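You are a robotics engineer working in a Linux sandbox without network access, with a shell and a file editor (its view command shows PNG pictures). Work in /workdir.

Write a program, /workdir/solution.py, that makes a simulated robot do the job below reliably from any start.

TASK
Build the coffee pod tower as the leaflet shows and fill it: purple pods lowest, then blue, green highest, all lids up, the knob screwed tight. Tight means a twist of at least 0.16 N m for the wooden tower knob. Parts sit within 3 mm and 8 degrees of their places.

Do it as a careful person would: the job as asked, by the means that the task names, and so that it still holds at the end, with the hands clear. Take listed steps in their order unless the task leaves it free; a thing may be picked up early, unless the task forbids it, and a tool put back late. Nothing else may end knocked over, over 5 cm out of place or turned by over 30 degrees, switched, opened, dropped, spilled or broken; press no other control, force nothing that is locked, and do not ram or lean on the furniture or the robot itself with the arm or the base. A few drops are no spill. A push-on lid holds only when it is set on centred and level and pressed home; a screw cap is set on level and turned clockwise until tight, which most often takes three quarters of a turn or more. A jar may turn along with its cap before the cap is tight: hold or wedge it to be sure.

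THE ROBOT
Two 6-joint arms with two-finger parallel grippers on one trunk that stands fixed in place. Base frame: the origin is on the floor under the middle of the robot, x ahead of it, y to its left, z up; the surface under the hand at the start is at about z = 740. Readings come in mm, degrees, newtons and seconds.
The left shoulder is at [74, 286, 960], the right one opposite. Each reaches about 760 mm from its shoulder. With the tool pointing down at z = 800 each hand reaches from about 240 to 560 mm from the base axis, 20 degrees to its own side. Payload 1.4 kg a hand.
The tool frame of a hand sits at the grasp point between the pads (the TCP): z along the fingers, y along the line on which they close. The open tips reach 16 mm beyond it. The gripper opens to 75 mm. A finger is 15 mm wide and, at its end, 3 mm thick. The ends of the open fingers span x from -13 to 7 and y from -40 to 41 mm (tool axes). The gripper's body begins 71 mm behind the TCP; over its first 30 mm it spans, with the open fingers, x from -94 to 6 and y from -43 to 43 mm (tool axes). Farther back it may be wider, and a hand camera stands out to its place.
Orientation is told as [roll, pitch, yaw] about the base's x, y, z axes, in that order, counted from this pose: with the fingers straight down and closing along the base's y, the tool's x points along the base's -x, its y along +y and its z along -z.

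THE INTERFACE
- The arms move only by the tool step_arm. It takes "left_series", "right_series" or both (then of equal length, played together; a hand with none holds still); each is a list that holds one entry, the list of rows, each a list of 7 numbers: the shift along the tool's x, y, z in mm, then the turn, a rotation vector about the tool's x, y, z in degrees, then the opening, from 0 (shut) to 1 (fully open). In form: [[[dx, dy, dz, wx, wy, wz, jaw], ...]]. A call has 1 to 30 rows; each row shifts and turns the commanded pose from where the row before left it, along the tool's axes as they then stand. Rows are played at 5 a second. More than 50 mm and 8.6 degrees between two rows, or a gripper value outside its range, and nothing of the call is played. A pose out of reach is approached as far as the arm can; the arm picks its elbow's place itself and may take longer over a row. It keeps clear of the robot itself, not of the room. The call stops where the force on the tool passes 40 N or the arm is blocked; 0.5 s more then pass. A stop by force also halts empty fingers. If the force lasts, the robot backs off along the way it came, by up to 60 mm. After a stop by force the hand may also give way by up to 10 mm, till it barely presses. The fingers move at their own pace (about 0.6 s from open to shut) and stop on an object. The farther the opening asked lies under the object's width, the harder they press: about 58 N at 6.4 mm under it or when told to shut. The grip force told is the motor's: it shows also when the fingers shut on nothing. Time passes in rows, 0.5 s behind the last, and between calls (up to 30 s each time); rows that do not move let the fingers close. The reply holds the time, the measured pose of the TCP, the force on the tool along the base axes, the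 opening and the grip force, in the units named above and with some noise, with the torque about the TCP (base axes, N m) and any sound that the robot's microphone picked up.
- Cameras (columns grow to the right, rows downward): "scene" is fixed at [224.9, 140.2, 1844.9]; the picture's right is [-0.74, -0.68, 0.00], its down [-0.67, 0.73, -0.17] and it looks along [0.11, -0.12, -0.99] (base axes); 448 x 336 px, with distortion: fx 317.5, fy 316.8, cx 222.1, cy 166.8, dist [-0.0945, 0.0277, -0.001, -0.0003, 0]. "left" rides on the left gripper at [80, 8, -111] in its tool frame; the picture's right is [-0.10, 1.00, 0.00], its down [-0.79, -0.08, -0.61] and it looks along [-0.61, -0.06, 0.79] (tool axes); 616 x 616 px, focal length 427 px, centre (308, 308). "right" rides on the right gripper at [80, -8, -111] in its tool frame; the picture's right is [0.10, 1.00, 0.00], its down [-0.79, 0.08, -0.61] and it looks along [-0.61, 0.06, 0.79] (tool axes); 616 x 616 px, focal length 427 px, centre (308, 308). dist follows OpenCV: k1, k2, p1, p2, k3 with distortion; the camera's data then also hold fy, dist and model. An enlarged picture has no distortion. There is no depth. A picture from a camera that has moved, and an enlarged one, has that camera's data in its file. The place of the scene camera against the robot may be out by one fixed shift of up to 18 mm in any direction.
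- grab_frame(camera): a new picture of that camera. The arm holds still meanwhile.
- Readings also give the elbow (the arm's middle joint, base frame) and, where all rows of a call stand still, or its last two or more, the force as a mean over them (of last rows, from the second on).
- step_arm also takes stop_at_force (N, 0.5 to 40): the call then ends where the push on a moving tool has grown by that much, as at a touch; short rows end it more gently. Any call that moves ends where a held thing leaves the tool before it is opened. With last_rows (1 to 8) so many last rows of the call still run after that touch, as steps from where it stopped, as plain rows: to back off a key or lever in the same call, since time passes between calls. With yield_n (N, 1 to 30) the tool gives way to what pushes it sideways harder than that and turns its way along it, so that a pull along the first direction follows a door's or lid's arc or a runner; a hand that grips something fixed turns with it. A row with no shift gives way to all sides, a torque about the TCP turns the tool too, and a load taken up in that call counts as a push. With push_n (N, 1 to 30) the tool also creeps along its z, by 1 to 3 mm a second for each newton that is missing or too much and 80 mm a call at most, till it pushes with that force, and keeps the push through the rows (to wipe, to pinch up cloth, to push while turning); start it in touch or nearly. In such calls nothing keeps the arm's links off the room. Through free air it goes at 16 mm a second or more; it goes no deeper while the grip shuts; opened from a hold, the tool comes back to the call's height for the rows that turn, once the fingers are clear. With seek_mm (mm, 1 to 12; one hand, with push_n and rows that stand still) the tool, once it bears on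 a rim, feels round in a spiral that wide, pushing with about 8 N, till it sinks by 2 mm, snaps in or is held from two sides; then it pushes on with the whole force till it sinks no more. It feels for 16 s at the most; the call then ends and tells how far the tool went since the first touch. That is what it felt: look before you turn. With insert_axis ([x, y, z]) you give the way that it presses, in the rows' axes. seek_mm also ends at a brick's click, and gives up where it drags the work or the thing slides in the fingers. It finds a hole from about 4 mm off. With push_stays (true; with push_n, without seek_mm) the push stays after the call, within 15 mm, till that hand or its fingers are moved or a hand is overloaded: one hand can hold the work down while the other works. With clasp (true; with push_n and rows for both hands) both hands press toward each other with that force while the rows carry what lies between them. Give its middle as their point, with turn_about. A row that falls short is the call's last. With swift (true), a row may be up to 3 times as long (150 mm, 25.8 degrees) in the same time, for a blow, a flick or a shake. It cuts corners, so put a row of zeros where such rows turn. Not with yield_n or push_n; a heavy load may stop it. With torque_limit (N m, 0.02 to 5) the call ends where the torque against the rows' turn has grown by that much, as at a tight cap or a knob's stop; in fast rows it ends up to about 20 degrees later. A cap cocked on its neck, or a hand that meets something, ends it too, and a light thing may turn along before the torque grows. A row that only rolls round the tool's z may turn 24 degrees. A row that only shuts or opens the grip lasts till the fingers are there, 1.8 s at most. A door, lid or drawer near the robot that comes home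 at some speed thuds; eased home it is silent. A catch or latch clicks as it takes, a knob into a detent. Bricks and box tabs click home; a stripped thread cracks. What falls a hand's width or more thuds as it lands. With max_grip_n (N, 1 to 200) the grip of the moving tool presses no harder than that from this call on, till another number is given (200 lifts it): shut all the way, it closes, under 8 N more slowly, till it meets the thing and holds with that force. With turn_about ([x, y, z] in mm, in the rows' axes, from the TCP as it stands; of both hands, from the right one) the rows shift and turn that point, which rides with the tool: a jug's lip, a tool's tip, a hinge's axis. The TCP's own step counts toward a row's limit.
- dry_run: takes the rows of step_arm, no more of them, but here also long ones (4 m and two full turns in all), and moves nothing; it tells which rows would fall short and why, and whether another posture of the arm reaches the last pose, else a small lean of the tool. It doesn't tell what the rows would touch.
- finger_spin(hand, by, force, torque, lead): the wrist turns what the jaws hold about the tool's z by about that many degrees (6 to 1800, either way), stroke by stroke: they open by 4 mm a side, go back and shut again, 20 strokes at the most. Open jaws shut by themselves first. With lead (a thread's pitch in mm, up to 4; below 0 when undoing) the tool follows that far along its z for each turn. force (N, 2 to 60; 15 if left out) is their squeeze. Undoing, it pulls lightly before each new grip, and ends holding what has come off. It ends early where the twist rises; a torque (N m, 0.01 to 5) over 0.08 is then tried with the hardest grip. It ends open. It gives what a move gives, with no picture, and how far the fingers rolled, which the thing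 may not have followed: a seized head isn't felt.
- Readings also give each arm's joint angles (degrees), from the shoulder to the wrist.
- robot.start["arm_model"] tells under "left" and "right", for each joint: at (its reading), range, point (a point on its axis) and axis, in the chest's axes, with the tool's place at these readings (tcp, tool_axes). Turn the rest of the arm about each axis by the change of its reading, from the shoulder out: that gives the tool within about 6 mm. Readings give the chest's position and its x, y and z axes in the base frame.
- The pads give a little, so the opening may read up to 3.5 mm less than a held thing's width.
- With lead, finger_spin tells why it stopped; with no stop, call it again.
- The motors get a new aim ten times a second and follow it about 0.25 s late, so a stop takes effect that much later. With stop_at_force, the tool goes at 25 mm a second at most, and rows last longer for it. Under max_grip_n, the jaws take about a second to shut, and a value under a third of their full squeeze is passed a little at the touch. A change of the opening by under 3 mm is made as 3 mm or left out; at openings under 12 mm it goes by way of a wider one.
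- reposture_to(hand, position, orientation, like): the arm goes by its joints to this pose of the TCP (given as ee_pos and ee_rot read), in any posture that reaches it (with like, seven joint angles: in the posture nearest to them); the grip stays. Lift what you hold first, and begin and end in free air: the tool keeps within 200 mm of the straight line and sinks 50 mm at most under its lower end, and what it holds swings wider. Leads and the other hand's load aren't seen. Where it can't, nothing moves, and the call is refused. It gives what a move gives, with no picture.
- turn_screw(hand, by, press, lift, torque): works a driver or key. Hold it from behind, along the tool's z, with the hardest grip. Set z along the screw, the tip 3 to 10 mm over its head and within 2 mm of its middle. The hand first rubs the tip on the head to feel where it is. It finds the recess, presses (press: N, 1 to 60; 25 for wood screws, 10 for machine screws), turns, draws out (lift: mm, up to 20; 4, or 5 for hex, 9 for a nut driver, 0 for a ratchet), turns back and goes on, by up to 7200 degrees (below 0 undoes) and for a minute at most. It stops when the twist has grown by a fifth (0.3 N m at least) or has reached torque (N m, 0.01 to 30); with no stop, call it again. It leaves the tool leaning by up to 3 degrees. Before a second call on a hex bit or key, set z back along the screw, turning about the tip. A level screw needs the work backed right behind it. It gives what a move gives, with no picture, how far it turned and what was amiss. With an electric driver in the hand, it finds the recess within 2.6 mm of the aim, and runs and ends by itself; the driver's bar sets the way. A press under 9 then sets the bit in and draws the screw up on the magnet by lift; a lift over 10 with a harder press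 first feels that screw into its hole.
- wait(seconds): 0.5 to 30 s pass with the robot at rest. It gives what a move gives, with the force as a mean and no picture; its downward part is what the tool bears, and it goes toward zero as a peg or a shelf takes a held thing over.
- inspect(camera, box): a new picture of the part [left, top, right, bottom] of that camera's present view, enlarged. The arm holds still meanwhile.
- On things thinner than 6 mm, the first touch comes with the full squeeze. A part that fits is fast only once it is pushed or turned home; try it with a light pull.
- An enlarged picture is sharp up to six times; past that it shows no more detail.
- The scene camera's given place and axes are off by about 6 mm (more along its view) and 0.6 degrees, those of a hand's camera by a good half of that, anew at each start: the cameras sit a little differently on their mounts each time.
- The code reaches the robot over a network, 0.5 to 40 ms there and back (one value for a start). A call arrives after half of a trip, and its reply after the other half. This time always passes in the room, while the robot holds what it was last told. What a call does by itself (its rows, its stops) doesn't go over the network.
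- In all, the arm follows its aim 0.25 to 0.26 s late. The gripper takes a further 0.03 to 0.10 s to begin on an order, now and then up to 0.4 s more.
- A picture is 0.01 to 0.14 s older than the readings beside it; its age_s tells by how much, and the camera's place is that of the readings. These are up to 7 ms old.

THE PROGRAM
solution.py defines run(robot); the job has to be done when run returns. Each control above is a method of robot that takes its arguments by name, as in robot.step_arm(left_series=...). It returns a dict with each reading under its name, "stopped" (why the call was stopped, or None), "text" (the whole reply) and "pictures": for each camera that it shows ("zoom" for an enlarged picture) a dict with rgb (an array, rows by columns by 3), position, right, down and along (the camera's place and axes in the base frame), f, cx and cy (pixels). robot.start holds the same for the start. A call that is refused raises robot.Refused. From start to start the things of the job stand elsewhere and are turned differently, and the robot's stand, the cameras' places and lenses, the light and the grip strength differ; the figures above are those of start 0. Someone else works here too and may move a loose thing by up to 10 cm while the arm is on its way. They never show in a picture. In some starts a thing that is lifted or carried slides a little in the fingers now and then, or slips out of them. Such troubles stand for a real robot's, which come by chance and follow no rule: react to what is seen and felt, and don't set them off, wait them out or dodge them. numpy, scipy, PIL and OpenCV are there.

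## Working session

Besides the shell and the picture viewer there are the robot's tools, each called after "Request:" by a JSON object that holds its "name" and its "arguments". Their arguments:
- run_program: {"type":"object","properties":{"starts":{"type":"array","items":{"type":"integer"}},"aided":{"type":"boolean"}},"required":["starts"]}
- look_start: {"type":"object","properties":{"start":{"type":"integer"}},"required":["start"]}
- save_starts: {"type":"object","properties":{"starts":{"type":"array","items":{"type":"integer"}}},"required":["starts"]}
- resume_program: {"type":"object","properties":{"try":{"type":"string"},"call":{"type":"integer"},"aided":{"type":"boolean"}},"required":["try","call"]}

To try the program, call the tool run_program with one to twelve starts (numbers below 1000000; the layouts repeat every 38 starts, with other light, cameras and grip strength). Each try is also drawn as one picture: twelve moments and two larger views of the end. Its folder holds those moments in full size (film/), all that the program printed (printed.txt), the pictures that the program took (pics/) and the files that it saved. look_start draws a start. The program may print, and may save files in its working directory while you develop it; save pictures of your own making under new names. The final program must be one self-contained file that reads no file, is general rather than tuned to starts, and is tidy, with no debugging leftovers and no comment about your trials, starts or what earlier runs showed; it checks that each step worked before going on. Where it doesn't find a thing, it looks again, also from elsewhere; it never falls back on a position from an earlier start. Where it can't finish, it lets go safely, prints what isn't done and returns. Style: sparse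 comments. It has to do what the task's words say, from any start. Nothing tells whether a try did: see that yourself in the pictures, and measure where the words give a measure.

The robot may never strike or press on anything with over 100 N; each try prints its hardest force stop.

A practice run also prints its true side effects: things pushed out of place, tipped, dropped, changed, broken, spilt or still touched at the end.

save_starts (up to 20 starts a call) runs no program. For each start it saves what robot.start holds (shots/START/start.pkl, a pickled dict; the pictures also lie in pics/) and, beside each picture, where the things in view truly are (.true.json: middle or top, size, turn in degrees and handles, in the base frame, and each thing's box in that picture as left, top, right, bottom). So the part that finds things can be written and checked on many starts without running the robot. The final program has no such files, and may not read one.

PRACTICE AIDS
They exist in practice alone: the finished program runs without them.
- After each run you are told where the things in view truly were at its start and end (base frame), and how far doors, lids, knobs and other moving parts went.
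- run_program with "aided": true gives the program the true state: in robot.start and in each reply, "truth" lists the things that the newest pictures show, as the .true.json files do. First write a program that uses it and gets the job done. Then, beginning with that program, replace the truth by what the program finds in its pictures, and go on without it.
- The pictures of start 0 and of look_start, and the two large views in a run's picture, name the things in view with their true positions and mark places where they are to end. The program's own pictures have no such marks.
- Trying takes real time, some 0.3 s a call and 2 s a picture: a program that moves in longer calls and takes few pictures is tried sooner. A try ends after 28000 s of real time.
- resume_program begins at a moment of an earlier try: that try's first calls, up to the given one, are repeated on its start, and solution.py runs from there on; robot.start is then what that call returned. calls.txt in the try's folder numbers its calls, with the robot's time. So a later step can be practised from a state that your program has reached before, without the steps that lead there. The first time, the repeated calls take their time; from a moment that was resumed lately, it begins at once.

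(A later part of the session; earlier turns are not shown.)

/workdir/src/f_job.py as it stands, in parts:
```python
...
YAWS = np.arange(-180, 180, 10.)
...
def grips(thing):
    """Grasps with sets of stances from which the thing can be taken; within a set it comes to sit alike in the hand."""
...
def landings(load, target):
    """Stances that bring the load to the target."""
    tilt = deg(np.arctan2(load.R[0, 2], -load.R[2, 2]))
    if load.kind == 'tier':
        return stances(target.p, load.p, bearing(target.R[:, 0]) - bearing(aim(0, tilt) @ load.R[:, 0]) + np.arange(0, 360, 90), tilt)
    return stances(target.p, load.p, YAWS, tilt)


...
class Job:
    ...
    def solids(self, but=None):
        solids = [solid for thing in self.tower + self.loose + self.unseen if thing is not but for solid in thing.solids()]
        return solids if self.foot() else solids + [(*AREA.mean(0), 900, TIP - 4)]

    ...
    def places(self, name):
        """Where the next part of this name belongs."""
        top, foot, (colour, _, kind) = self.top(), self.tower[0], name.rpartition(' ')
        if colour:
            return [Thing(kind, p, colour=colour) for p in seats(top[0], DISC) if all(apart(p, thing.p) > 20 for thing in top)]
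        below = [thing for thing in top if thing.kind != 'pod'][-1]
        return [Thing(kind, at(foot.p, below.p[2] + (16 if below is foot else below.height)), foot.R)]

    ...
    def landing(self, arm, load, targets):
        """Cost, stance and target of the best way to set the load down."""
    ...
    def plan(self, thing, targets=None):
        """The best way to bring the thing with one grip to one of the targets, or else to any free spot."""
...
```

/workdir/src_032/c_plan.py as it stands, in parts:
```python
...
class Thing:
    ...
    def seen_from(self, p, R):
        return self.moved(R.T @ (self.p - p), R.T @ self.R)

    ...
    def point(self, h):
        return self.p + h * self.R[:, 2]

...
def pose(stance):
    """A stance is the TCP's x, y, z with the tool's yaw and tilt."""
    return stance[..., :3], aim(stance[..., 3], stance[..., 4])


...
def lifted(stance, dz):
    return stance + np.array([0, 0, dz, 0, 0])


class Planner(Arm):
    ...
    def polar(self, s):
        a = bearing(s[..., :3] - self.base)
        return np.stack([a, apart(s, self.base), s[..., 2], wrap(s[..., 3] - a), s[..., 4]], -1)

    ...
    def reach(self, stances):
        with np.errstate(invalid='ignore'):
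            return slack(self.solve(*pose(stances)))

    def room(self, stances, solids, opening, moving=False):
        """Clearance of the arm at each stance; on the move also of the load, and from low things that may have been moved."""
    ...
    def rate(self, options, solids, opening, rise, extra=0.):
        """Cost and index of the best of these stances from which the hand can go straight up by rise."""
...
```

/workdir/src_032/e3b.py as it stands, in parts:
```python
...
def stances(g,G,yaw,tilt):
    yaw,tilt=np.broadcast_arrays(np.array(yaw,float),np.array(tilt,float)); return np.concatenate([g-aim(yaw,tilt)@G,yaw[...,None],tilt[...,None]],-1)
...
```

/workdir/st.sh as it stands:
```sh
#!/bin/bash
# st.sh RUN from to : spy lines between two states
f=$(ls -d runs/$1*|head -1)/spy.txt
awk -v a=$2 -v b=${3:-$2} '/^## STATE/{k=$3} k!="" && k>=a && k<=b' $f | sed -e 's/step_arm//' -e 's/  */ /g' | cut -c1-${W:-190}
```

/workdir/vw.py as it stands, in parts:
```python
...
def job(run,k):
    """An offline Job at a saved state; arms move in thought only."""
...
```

View /workdir/view/m.png

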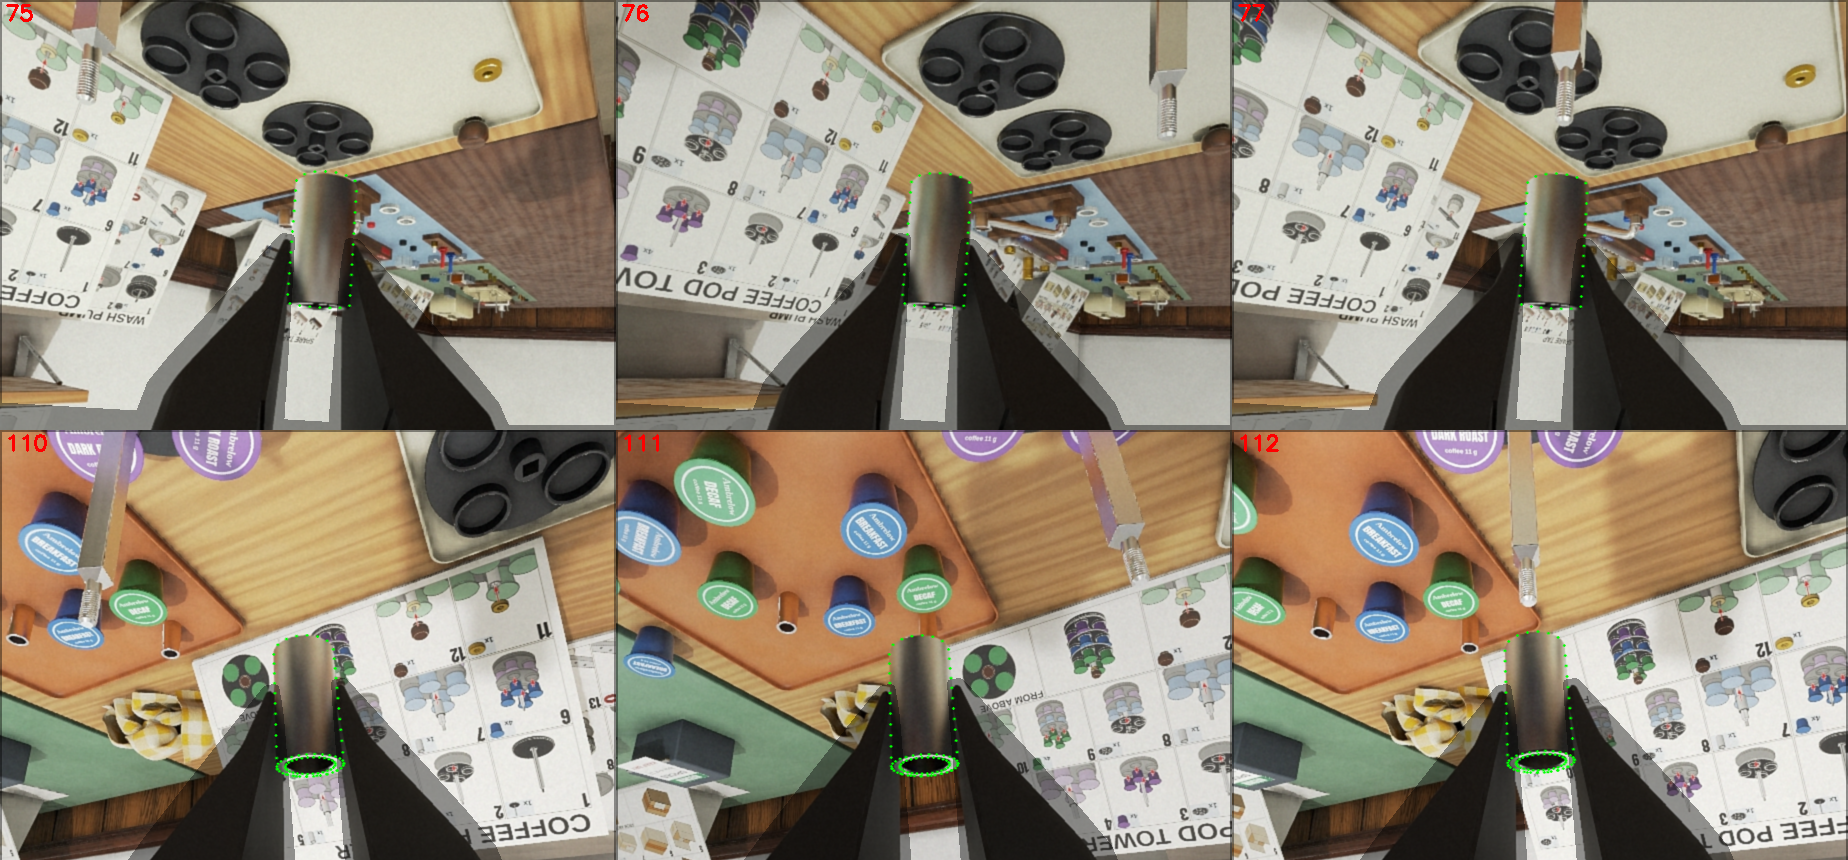

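```bash
cd /workdir && for e in "10 12" "10 68" "12 45" "14 39" "15 14" "15 50" "15 53" "19 44" "12 28" "17 59"; do set -- $e; ./st.sh 033_start$1 $2 | grep '> take'; done; ./st.sh 033_start12 28 | awk '/> square/{f=1} f' | cut -c1-150 | head -90
```

```text
## > take (plan(8.1 left <purple pod [410. -4. 744.] lean 0.0 yaw -0.2> [-41. 461.6 786.7 1. -10. ] (43, (-2, 0, 0), 64, 12, 49.6)))
## > take (plan(15.1 left <sleeve [648.5 -26.2 743. ] lean 0.1 yaw -0.2> [-29. 668.9 779.1 -1. -52. ] (33, (0, 0, 5), 36, 15, 19.1)))
## > take (plan(14.6 left <sleeve [ 507.4 -163.1 743. ] lean 0.2 yaw -0.1> [-46. 639.9 779.1 -4. -52. ] (33, (0, 0, 5), 36, 15, 19.1)))
## > take (plan(15.2 right <sleeve [ 543.4 -222.5 743. ] lean 0.1 yaw 0.1> [ 9.1 485.5 779.1 0.9 -52. ] (33, (0, 0, 5), 36, 15, 19.1)))
## > take (plan(8.9 left <purple pod [394. -68. 744.] lean 0.0 yaw 0.0> [-47.8 494.9 786.7 7.8 -10. ] (43, (-2, 0, 0), 64, 12, 49.6)))
## > take (plan(12.2 right <sleeve [ 415.1 -299.2 742. ] lean 0.1 yaw 0.0> [ -0.1 351.7 778.1 30.1 -52. ] (33, (0, 0, 5), 36, 15, 19.1)))
## > take (plan(12.3 right <sleeve [ 413.4 -299.3 742. ] lean 0.1 yaw -0.0> [ 0.5 349.9 778.1 -30.5 -52. ] (33, (0, 0, 5), 36, 15, 19.1)))
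## > take (plan(14.0 right <sleeve [610.4 -44.2 743. ] lean 0.1 yaw -0.1> [ 25. 603.3 779.5 -5. -46. ] (33, (0, 0, 5), 36, 15, 19.1)))
## > take (plan(7.6 left <sleeve [ 344.5 -232.5 742.9] lean 0.3 yaw -0.1> [-61.9 600.6 779.8 1.9 -40. ] (33, (0, 0, 5), 36, 15, 19.1)))
## > take (plan(7.5 right <sleeve [ 489.2 -162.3 742. ] lean 0.1 yaw -0.0> [ 17.7 447.2 778.5 12.3 -46. ] (33, (0, 0, 5), 36, 15, 19.1)))
## > square (left, [406.8 250.5 873.3], R, 975.30)
## > sink ([406.8 250.5 979.3], R)
929 l rows 1 [ 1.8 -0.1 1.7 0. -0. 0. ] jaw 0.00 t 1042.8 F [2.7, -1.0, 1.1] T -0.02 open 19.2 14.3 p [407. 249.5 980.8] 
930 l rows 1 [ 2.1 0.1 1.4 -0. 0.1 -0. ] jaw 0.00 t 1043.5 F [0.5, -0.2, 0.5] T -0.02 open 19.2 14.5 p [406. 250. 977.9] 
## < sink -1.39
931 l rows 1 [-0.2 0.3 0.3 0. 0.1 0. ] jaw 0.00 t 1044.2 F [0.0, -0.1, -0.9] T 0.02 open 19.2 14.9 p [406.3 250.7 977.1] 
932 l rows 1 [-0.2 -0.1 0.2 0.1 0.1 0.1] jaw 0.00 t 1045.0 F [0.4, 0.6, -0.4] T 0.01 open 19.2 14.8 p [406.2 250.8 976.4] 
933 l rows 1 [-0.2 -0.1 0.3 0.1 0.1 0.1] jaw 0.00 t 1045.7 F [-0.7, 0.2, -0.5] T -0.03 open 19.2 14.5 p [406.2 250.8 976.4] 
934 l rows 1 [-0.2 -0.1 0.3 0.1 0.1 0.1] jaw 0.00 t 1046.4 F [-1.5, -0.5, 0.7] T 0.01 open 19.2 15.1 p [407.5 251.3 975.2] 
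935 l rows 1 [ 0.1 -0.6 -0.2 0.2 -0.1 0.1] jaw 0.00 t 1047.1 F [-0.3, -0.9, -0.3] T 0.0 open 19.2 15.3 p [407.2 249.9 975.2] 
936 l rows 1 [ 0.2 0.3 -0.3 -0. -0.1 -0.2] jaw 0.00 t 1047.9 F [-2.3, 0.5, -2.6] T 0.0 open 19.2 14.4 p [407.2 250. 975.3] 
## > sink ([406.8 250.5 961.3], R, 3, 4)
937 l rows 1 [ 2.5 -0.2 1.7 -0. -0.1 -0.1] jaw 0.00 t 1048.6 F [-0.9, -0.2, 2.2] T 0.01 open 19.2 14.7 p [407.8 250.7 975.5] 
938 l rows 1 [ 2.3 -0.4 1.8 -0. 0. -0. ] jaw 0.00 t 1049.3 F [-0.6, -0.1, 0.9] T 0.0 open 19.2 15.0 p [407.3 250.5 973. ] 
939 l rows 1 [ 2.3 -0.4 1.9 -0. 0. -0. ] jaw 0.00 t 1050.1 F [0.6, -0.1, 1.4] T 0.03 open 19.2 15.1 p [407.4 250.4 970.3] 
940 l rows 1 [ 2.3 -0.4 1.9 -0. 0. -0. ] jaw 0.00 t 1050.8 F [-0.2, 0.2, 1.1] T 0.03 open 19.2 14.3 p [407.9 250.4 967.2] 
941 l rows 1 [ 2.2 -0.4 1.2 -0.1 0.1 -0. ] jaw 0.00 t 1051.5 F [0.2, -0.1, 0.9] T 0.04 open 19.2 14.9 p [407.8 251. 964.5] 
942 l rows 1 [ 2.1 -0.7 1.2 -0.1 0.2 -0. ] jaw 0.00 t 1052.3 F [0.8, -0.4, 1.2] T -0.01 open 19.2 14.7 p [407.9 250.1 963. ] 
943 l rows 1 [ 2.3 -0.2 1.2 -0. 0.2 0.1] jaw 0.00 t 1053.0 F [-0.8, -0.5, 1.8] T -0.02 open 19.2 14.4 p [408.1 250.2 962.2] 
944 l rows 1 [ 2. -0.3 1.5 -0. 0. 0. ] jaw 0.00 t 1053.7 F [-2.0, -0.4, 2.0] T 0.01 open 19.2 14.8 p [408.1 250.5 961.9] 
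945 l rows 1 [-3.5 0.5 -3. 0. 0. 0. ] jaw 0.00 t 1054.4 F [-0.2, -0.2, 0.3] T 0.02 open 19.2 15.1 p [408. 250. 962.] 
## < sink 0.61
## > thread (left, 898.80, 12)
## > slide (898.80, 12)
946 l rows 2 [ 9.2 -1.4 7.5 -0. 0.1 0. ] jaw 0.00 t 1055.4 F [-1.6, 0.4, 2.1] T -0.02 open 19.2 15.1 p [408.9 248.9 957.9] 
947 l rows 1 [2.4 0. 1.2 0.1 0.3 0. ] jaw 0.00 t 1056.1 F [0.0, 0.5, 5.4] T -0.07 open 19.2 15.2 p [409.1 248.6 956.8] 
948 l rows 1 [-5. 0.8 -4.4 0. 0. 0. ] jaw 0.00 t 1056.8 F [0.1, -0.2, -1.2] T 0.01 open 19.2 15.0 p [409.4 249.8 956.9] 
## < slide 57.99
949 l rows 1 [-5.9 0.9 -5.3 0. 0. 0. ] jaw 0.00 t 1057.6 F [0.5, 0.4, -3.6] T 0.01 open 19.2 15.0 p [409.2 250. 960. ] 
## > slide (898.80, 12)
950 l rows 2 [ 9.4 -1.4 7.4 0.1 0.1 0. ] jaw 0.00 t 1058.5 F [0.6, -0.2, 2.8] T 0.0 open 19.2 14.7 p [409.4 250. 956.3] 
951 l rows 1 [-4.5 0.7 -4. 0. 0. 0. ] jaw 0.00 t 1059.2 F [1.1, -1.1, -3.8] T 0.02 open 19.2 14.9 p [409.3 250.1 956.7] 
## < slide 57.46
952 l rows 2 [-6.4 -0.2 -5.5 -1.3 0.5 1.4] jaw 0.00 t 1060.2 F [2.3, 0.5, -4.2] T -0.04 open 19.2 15.1 p [408.9 248.5 960.8] 
## > slide (898.80, 12)
953 l rows 2 [ 9.2 -1.7 7.5 -0. 0. 0.1] jaw 0.00 t 1061.1 F [0.5, -0.1, 1.0] T -0.05 open 19.2 14.4 p [409.5 249.1 957.1] 
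954 l rows 1 [-4.5 0.9 -4.1 0. 0. 0. ] jaw 0.00 t 1061.8 F [3.3, -0.1, -0.7] T 0.0 open 19.2 14.9 p [409.3 248.7 957.5] 
## < slide 58.28
955 l rows 2 [-6. 2.6 -4.3 1.8 1.5 -1.6] jaw 0.00 t 1062.8 F [1.6, -1.4, -1.6] T 0.02 open 19.2 14.8 p [409.9 249.9 964.2] 
## > slide (898.80, 12)
956 l rows 2 [ 9.1 -1.3 7.8 0.1 0.1 -0.2] jaw 0.00 t 1063.7 F [0.7, -0.2, 0.8] T 0.0 open 19.2 14.6 p [409.8 250. 959.6] 
957 l rows 1 [ 2.2 -0.3 1.3 0.1 0.2 -0.1] jaw 0.00 t 1064.4 F [0.1, -1.0, 0.5] T 0.0 open 19.2 14.7 p [409.7 250.1 958.2] 
958 l rows 1 [ 2.2 -0.3 1.4 0.1 0.2 -0.1] jaw 0.00 t 1065.2 F [0.2, -0.4, 0.9] T -0.05 open 19.2 14.6 p [409.7 250.4 957.1] 
959 l rows 1 [-4.8 0.7 -4.8 0. 0. 0. ] jaw 0.00 t 1065.9 F [3.3, 0.2, -3.2] T -0.03 open 19.2 14.6 p [409.5 250. 958. ] 
## < slide 58.34
960 l rows 2 [-4.4 1.6 -6.2 0.8 -2.4 -1.2] jaw 0.00 t 1066.8 F [7.3, -2.2, -1.8] T 0.11 open 19.2 15.1 p [409.2 251.1 960.4] 
## > slide (898.80, 12)
961 l rows 1 [ 0.3 -0.2 1.9 0. -0. -0. ] jaw 0.00 t 1067.5 F [3.7, -0.3, -0.9] T 0.0 open 19.2 14.7 p [409.4 251.1 960.1] 
962 l rows 1 [ 0.3 0.1 1.9 -0. -0. 0. ] jaw 0.00 t 1068.3 F [2.8, -1.9, -0.6] T 0.04 open 19.2 14.8 p [409.4 251.3 960. ] 
963 l rows 1 [ 1.9 -0.2 1.5 -0.2 -0.1 0.1] jaw 0.00 t 1069.0 F [3.7, -0.6, -3.2] T -0.03 open 19.2 14.6 p [409.4 250.6 959.9] 
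964 l rows 1 [ 0.3 -0. 1.9 -0. -0. -0. ] jaw 0.00 t 1069.7 F [0.0, 0.3, -0.3] T -0.01 open 19.2 14.6 p [409.1 249.9 959.4] 
965 l rows 1 [ 1.7 0.2 1.8 -0.1 -0.1 0.1] jaw 0.00 t 1070.5 F [-0.8, 0.4, 2.0] T -0.06 open 19.2 14.5 p [409.7 250.1 958.5] 
966 l rows 1 [ 1.8 0.1 1.7 -0.1 0. 0. ] jaw 0.00 t 1071.2 F [0.5, -0.2, 2.4] T -0.05 open 19.2 14.5 p [410. 250.6 957.2] 
967 l rows 1 [-5. 0.6 -4.5 0. 0. 0. ] jaw 0.00 t 1072.0 F [2.3, -0.4, -2.2] T 0.01 open 19.2 14.9 p [410. 250.9 957.6] 
## < slide 58.42
968 l rows 2 [-5.7 -0.7 -6.4 -1.7 -1.5 1.6] jaw 0.00 t 1072.9 F [4.9, 0.3, -2.2] T -0.03 open 19.2 14.4 p [408.7 249.3 963. ] 
## > slide (898.80, 12)
969 l rows 1 [ 0.4 0.2 1.9 -0. 0. 0. ] jaw 0.00 t 1073.6 F [1.8, -0.3, -1.7] T -0.02 open 19.2 15.0 p [408.9 250.1 962.6] 
970 l rows 2 [ 8.8 -1.5 7.9 -0.2 -0.2 0.2] jaw 0.00 t 1074.6 F [-2.6, -0.3, 1.4] T 0.07 open 19.2 14.5 p [409.8 250.6 956.4] 
971 l rows 1 [ 1.8 -0.5 1.7 0. 0. 0.1] jaw 0.00 t 1075.3 F [-1.6, -0.1, 1.8] T 0.0 open 19.2 15.0 p [409.6 250.4 955.9] 
972 l rows 1 [ 1.7 -0.4 1.7 -0. -0. 0.1] jaw 0.00 t 1076.0 F [-1.5, -0.5, 2.0] T 0.01 open 19.2 14.2 p [409.6 249.5 954.3] 
973 l rows 1 [-4.9 0.8 -4.1 0. 0. 0. ] jaw 0.00 t 1076.8 F [-1.3, -0.3, -1.7] T 0.04 open 19.2 14.2 p [409.4 249.7 954.8] 
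## < slide 55.53
## ! thread Trouble('the sleeve sticks on the post')
## ! lower Trouble('the sleeve sticks on the post')
974 l rows 3 [-50.1 8.6 -42.1 0. 0. 0. ] jaw 0.00 t 1077.9 F [-0.1, -0.3, -1.4] T 0.0 open 19.2 14.3 p [ 405.4 250.3 1015.3] 
975 l rows 1 [-2.5 0.5 1.1 -0.1 -0.8 0. ] jaw 0.00 t 1078.6 F [-0.6, 0.1, -1.2] T -0.02 open 19.2 14.2 p [ 407.6 250.5 1017. ] 
## ! put Trouble('the sleeve sticks on the post')
## ! add Trouble('the sleeve sticks on the post')
```

```bash
cd /workdir && W=250 ./st.sh 033_start18 0 | tail -22; W=250 ./st.sh 033_start18 1 | tail -12;  cat > t1.py <<'E'
from vw import *
J=job('033_start18',48)
for t in J.loose: print(t,t.p)
print(J.ground.trays)
th=[t for t in J.loose if t.kind=='washer'][0]; T=J.places('washer'); arm=J.left
for tilt in (-20,-10,0,10,20,30):
    o=stances(th.point(2.5),(1.5,0,13),YAWS,tilt); r=np.minimum(arm.reach(o),arm.reach(lifted(o,50))); room=arm.room(o,J.solids(th),44)
    print(tilt,[(int(arm.polar(s)[3]),int(a),int(b)) for s,a,b in zip(o,r,room) if a>0 and b>-20])
E
OMP_NUM_THREADS=1 python t1.py
```

```text
## follow <foot [379.2 88.7 741.2] lean 0.1 yaw -0.2> moved [1. 1.7 0.4] seen 1.00 share 0.87
124 l rows 6 [-34.1 0. 18.3 0.5 -15.2 -0.4] jaw 0.59 t 229.3 F [1.9, -1.9, 0.3] T -0.04 open 43.9 0.0 p [354.2 105.4 904. ] 
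125 l rows 3 [-21.5 -1.2 20.9 0. -0. 0. ] jaw 0.59 t 230.4 F [-1.4, 1.1, -0.7] T -0.02 open 43.9 0.2 p [378.9 89.9 902.7] 
126 l rows 1 [-0.4 -0.5 0.3 -0. -0.2 -0.1] jaw 0.59 t 231.2 F [-1.4, 1.7, 0.3] T -0.01 open 43.9 0.1 p [380.1 88.4 903.2] 
127 l rows 1 [ 0.4 -0.1 -0.4 -0.1 -0.1 -0.1] jaw 0.59 t 231.9 F [0.2, -0.6, -0.7] T 0.01 open 43.9 0.1 p [380.3 87.8 902.9] 
128 l rows 1 [ 0.6 0.2 -0.5 0. 0.1 0. ] jaw 0.59 t 232.6 F [-1.2, -1.0, -0.7] T 0.03 open 43.9 0.1 p [380.3 89.3 901.7] 
129 l rows 1 [ 0.3 -0.6 -0.2 0.1 0. 0.1] jaw 0.59 t 233.3 F [1.2, -0.9, 0.3] T 0.02 open 43.9 0.2 p [379.3 88. 902.3] 
130 l rows 2 [0. 0. 0. 0. 0. 0.] jaw 0.00 {'max_grip_n': 200} t 234.6 F [1.3, -0.5, -0.1] T 0.02 open 13.7 58.7 p [378.4 87.2 902.1] 
131 l rows 2 [0. 0. 0. 0. 0. 0.] jaw 0.00 {'max_grip_n': 200} t 235.6 F [1.0, -0.7, 0.0] T 0.01 open 13.7 58.0 p [378.4 87.2 902.1] 
132 l rows 5 [-24.5 -0.8 -24.3 -0. 0. 0. ] jaw 0.00 t 237.1 F [1.8, -1.8, -9.9] T -0.03 open 13.4 58.2 p [362.6 98.9 905.3] 
133 l rows 1 [-21.1 -0.4 -8.8 0.1 -3.4 -0.3] jaw 0.00 t 237.8 F [-2.4, 1.5, -14.3] T -0.03 open 13.2 58.3 p [356.6 102.7 907.5] 
134 l rows 1 [-23.8 -0.6 -6.2 0.1 -4.5 -0.3] jaw 0.00 t 238.5 F [3.0, -2.2, -13.7] T -0.05 open 13.2 57.9 p [362. 100.8 920.7] 
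135 l rows 1 [-16.5 -1.2 -1.6 0.3 -3.4 0.1] jaw 0.00 t 239.2 F [1.4, -0.8, -13.8] T -0.01 open 13.2 58.1 p [366.2 97.5 927. ] 
136 l rows 1 [-11.7 -0.6 -0.2 0.3 -2.3 0.1] jaw 0.00 t 240.0 F [-0.2, 0.2, -13.7] T -0.01 open 13.2 57.8 p [370.5 94.5 930.8] 
137 l rows 4 [-22.2 20.8 19.7 -2.2 -1.6 -1.3] jaw 0.00 t 241.3 F [-0.2, 0.3, -11.7] T -0.01 open 13.2 58.1 p [404.1 95.8 935.5] 
138 l rows 1 [-4.5 -0.4 0.9 0.1 -0.7 0. ] jaw 0.00 t 242.0 F [-4.0, 2.0, -14.4] T 0.0 open 13.2 58.1 p [406.5 93.7 936.5] 
139 l rows 1 [-3. 0.1 -0.1 0. -0.6 0. ] jaw 0.00 t 242.7 F [-2.8, 1.9, -14.9] T 0.0 open 13.2 58.2 p [407.3 93.7 937.2] 
140 l rows 1 [-2.4 -0.1 -0.1 0.1 -0.6 0. ] jaw 0.00 t 243.9 F [0.6, 0.6, -11.2] T 0.02 open 12.5 57.9 p [385. 106. 905.9] ['stopped in row 1 (left hand): the arm was blocked; the commanded pose is now the measured one']
141 l rows 2 [0. 0. 0. 0. 0. 0.] jaw 0.59 t 245.1 F [-0.1, -0.1, -0.7] T 0.02 open 44.4 0.1 p [405.5 93.8 933. ] 
142 l rows 3 [-0.3 -0. -2.2 0.3 -9. 0.2] jaw 0.59 t 246.2 F [3.4, -2.3, 0.3] T -0.07 open 44.4 0.1 p [409.3 92.2 938.4] 
143 l rows 5 [ 56.7 3.1 -38.4 -0.7 15.3 0.2] jaw 0.59 t 247.7 F [-1.0, 2.4, -1.2] T -0.06 open 44.4 0.0 p [350.3 126.9 926.5] 
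## ! carry_foot Trouble('stopped in row 1 (left hand): the arm was blocked; the commanded pose is now the measured one')
161 l rows 1 [-15.6 -0.4 -1.8 -0.1 -3. -0.1] jaw 0.00 t 264.4 F [-3.3, 1.7, -15.3] T -0.03 open 9.8 58.3 p [364.3 117.9 926.9] 
162 l rows 1 [-12.5 -1. 0.3 0.2 -2.5 0. ] jaw 0.00 t 265.1 F [3.1, -2.3, -12.5] T -0.05 open 9.8 58.1 p [368.3 116.1 931.3] 
163 l rows 4 [-31.7 -0.2 26.1 0.1 -1.7 -0.2] jaw 0.00 t 266.4 F [-2.9, 2.8, -14.4] T 0.0 open 9.8 58.3 p [402. 97.6 938.1] 
164 l rows 1 [-4.6 -0.6 2.5 0.2 -1.2 -0.1] jaw 0.00 t 267.2 F [-3.9, 2.5, -14.5] T -0.04 open 9.8 58.2 p [404.3 95.7 939.1] 
165 l rows 1 [-3.1 -0.3 1.7 0.2 -1.1 -0.2] jaw 0.00 t 267.9 F [1.8, -1.3, -12.8] T 0.03 open 9.8 58.2 p [408. 93.1 939.8] 
166 l rows 1 [-1. 0.1 0.5 0.2 -0.4 -0.1] jaw 0.00 t 268.6 F [0.5, -0.3, -11.9] T -0.01 open 9.8 58.1 p [409. 93.3 939.3] 
167 l rows 5 [10.6 0.5 9.2 0. -0. -0. ] jaw 0.00 t 270.1 F [-0.4, -0.3, -11.8] T 0.01 open 9.8 58.1 p [409.3 93.8 926.6] 
168 l rows 5 [10.6 0.5 9.2 0. -0. -0. ] jaw 0.00 t 272.1 F [1.3, -1.5, -1.7] T 0.05 open 9.8 58.0 p [408.9 92.9 912. ] ['stopped in row 5 (left hand): the arm was blocked; the commanded pose is now the measured one']
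169 l rows 2 [0. 0. 0. 0. 0. 0.] jaw 0.59 t 273.3 F [0.0, -0.2, -0.5] T 0.0 open 43.7 0.0 p [409.2 93. 912.3] 
170 l rows 1 [ 4.7 0.1 4.6 0. -1.1 0.2] jaw 0.59 t 274.0 F [0.6, 0.5, 0.1] T 0.05 open 43.7 0.1 p [411.2 92.6 907.3] 
171 l rows 5 [ 56.7 3.1 -38.4 -0.7 15.3 0.2] jaw 0.59 t 275.5 F [-2.0, 1.8, -1.5] T -0.02 open 43.7 0.1 p [351.1 126.4 905.3] 
## ! carry_foot Trouble('stopped in row 5 (left hand): the arm was blocked; the commanded pose is now the measured one')
washer [206.65 497.78 743.  ]
knob [319.82 552.6  743.  ]
[(array([ 366., -180.]), array([[ 1.  , -0.02],
       [ 0.02,  1.  ]])), (array([358., 360.]), array([[ 1.  , -0.02],
       [ 0.02,  1.  ]]))]
-20 [(26, 23, -17), (37, 24, -11)]
-10 [(26, 33, -14), (36, 33, -11)]
0 [(-123, 5, -10), (-113, 16, -9), (-103, 26, -9), (-93, 33, -9), (-83, 35, -9), (-73, 37, -9), (-63, 38, -9), (-53, 40, -9), (-43, 41, -9), (-33, 42, -9), (-23, 43, -9), (-13, 44, -9), (-3, 44, -9), (6, 44, -9), (16, 44, -10), (26, 43, -11), (36, 42, -11)]
10 [(-132, 1, -9), (-122, 13, -5), (-112, 24, -1), (-102, 31, 1), (-92, 34, 0), (-82, 38, 0), (-72, 42, 0), (-62, 45, 0), (-52, 48, 0), (-42, 48, 0), (-32, 47, 0), (-23, 45, 0), (-13, 45, 0), (-3, 44, 0), (6, 44, -1), (16, 45, -5), (26, 46, -9), (36, 47, -11)]
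20 [(-132, 8, -7), (-122, 20, -1), (-112, 27, 4), (-102, 32, 11), (-92, 38, 12), (-82, 43, 12), (-72, 48, 11), (-62, 45, 11), (-52, 42, 0), (-42, 39, 1), (-32, 37, 2), (-22, 35, 5), (-13, 34, 0), (-3, 33, 0), (6, 33, 4), (16, 34, -1), (25, 35, -7), (35, 37, -11)]
30 [(-142, 1, -11), (-132, 14, -4), (-121, 21, 0), (-111, 28, 0), (-101, 35, 0), (-91, 42, 0), (-81, 48, 0), (-71, 42, 0), (-61, 37, 0), (-51, 33, -11), (-42, 29, -9), (-32, 26, -9), (-22, 24, -9), (-13, 23, -9), (-3, 22, -12), (6, 22, 0), (16, 23, 0), (25, 25, -4), (35, 27, -11)]
```

```bash
cd /workdir && cat > t1.py <<'E'
from vw import *
for run,k in (('033_start10',12),('033_start15',14)):
    J=job(run,k); J2=job(run,k+1); T=J.places('purple pod'); th=[t for t in J.loose if str(t)=='purple pod'][0]
    p=J.plan(th,T); arm=p.arm; load=th.seen_from(*pose(p.stance)); real=J2.left.load; print(load.p,real.p,load.R[:,2],real.R[:,2], T[0].p, J.site)
    for l in (load,real):
        o=landings(l,T[0]); r=np.minimum(arm.reach(o),arm.reach(lifted(o,31))); room=np.min([arm.room(lifted(o,dz),J.solids(),64) for dz in (0,15,31)],0)
        print([(int(arm.polar(s)[3]),round(a),round(b,1)) for s,a,b in zip(o,r,room) if a>-3 and b>0])
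    for arm in J.arms:
      for grasp,o in grips(th):
        c,k=arm.rate(o,J.solids(th),64,50)
        if np.isfinite(c):
            load=th.seen_from(*pose(o[k])); l=J.landing(arm,load,T); print(arm.name,arm.polar(o[k]),round(c,1),round(l[0],1),arm.polar(l[1]))
E
OMP_NUM_THREADS=1 python t1.py
```

```text
[ 5.47 -0.   42.35] [ 5.24  0.26 39.44] [-0.17  0.   -0.98] [-0.18 -0.01 -0.98] [467.25 164.85 760.  ] [420.76 146.16 740.  ]
[(-1, 44, np.float64(3.6)), (8, 44, np.float64(2.7)), (18, 43, np.float64(4.4)), (68, 37, np.float64(3.6)), (78, 36, np.float64(3.7)), (88, 31, np.float64(1.7))]
[(-1, 45, np.float64(2.9)), (8, 45, np.float64(2.4)), (18, 44, np.float64(2.8)), (68, 38, np.float64(2.7)), (78, 36, np.float64(2.8)), (88, 31, np.float64(1.2))]
left [-41.12 462.09 787.    41.12   0.  ] 3.3 5.5 [-18.43 427.26 803.    18.43   0.  ]
left [-40.96 461.63 786.65   0.96 -10.  ] 2.7 5.4 [-18.43 427.29 802.65  18.43 -10.  ]
left [-40.96 461.72 786.32   0.96 -20.  ] 2.7 inf [ -18.26  430.94  802.32 -161.74  -20.  ]
left [-40.96 461.87 786.     0.96 -30.  ] 2.6 inf [ -18.27  430.8   802.   -161.73  -30.  ]
left [-40.96 462.07 785.71   0.96 -40.  ] 2.7 inf [ -18.28  430.61  801.71 -161.72  -40.  ]
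left [-40.96 462.21 785.56   0.96 -46.  ] 2.8 inf [ -18.28  430.47  801.56 -161.72  -46.  ]
left [-40.96 462.37 785.42   0.96 -52.  ] 3.2 inf [ -18.29  430.32  801.42 -161.71  -52.  ]
right [ 40.27 456.56 787.   -10.27   0.  ] 3.1 inf [ 48.64 619.47 803.   131.36   0.  ]
right [ 40.22 456.56 786.65  -0.22 -10.  ] 2.3 inf [ 48.64 619.45 802.65 131.36 -10.  ]
right [ 40.22 456.65 786.32  -0.22 -20.  ] 2.4 inf [ 48.65 619.39 802.32 131.35 -20.  ]
right [ 40.19 456.82 786.     9.81 -30.  ] 2.6 inf [ 48.66 619.29 802.   131.34 -30.  ]
right [ 40.19 457.02 785.71   9.81 -40.  ] 2.8 inf [ 48.67 619.16 801.71 131.33 -40.  ]
right [ 40.19 457.16 785.56   9.81 -46.  ] 3.1 inf [ 48.68 619.07 801.56 131.32 -46.  ]
right [ 40.17 457.37 785.42  19.83 -52.  ] 3.3 inf [ 48.69 618.96 801.42 131.31 -52.  ]
[ 5.47 -0.   42.35] [ 4.45 -0.03 38.59] [-0.17  0.   -0.98] [-0.18  0.   -0.98] [468.8   91.05 760.  ] [419.78  80.7  740.  ]
[(-2, 33, np.float64(2.9)), (7, 33, np.float64(2.0)), (17, 33, np.float64(4.2)), (67, 27, np.float64(2.7)), (77, 25, np.float64(3.3)), (87, 24, np.float64(1.7))]
[(-2, 34, np.float64(1.7)), (7, 34, np.float64(1.7)), (17, 34, np.float64(1.8)), (67, 28, np.float64(1.7)), (77, 26, np.float64(1.8)), (87, 24, np.float64(0.8))]
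left [-47.98 496.4  787.    77.98   0.  ] 4.6 6.5 [-27.12 457.1  803.    17.12   0.  ]
left [-47.79 494.87 786.65   7.79 -10.  ] 3.1 5.8 [-27.12 457.13 802.65  17.12 -10.  ]
left [-47.79 494.96 786.32   7.79 -20.  ] 3.0 inf [ -26.94  460.69  802.32 -153.06  -20.  ]
left [-47.78 495.11 786.     7.78 -30.  ] 2.9 inf [ -26.95  460.56  802.   -153.05  -30.  ]
left [-47.78 495.3  785.71   7.78 -40.  ] 3.0 inf [ -26.96  460.38  801.71 -153.04  -40.  ]
left [-47.78 495.45 785.56   7.78 -46.  ] 3.1 inf [ -26.97  460.25  801.56 -153.03  -46.  ]
left [-47.78 495.6  785.42   7.78 -52.  ] 3.5 inf [ -26.98  460.11  801.42 -153.02  -52.  ]
right [ 34.83 404.79 787.    -4.83   0.  ] 2.0 inf [ 43.6 567.3 803.  136.4   0. ]
right [ 34.78 404.82 786.65   5.22 -10.  ] 2.0 inf [ 43.61 567.28 802.65 136.39 -10.  ]
right [ 34.78 404.91 786.32   5.22 -20.  ] 1.9 inf [ 43.61 567.22 802.32 136.39 -20.  ]
right [ 34.74 405.11 786.    15.26 -30.  ] 2.2 inf [ 43.62 567.11 802.   136.38 -30.  ]
right [ 34.75 405.31 785.71  15.25 -40.  ] 2.3 inf [ 43.64 566.96 801.71 136.36 -40.  ]
right [ 34.76 405.44 785.56  15.24 -46.  ] 2.6 inf [ 43.65 566.86 801.56 136.35 -46.  ]
right [ 34.73 405.67 785.42  25.27 -52.  ] 2.9 inf [ 43.66 566.75 801.42 136.34 -52.  ]
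```

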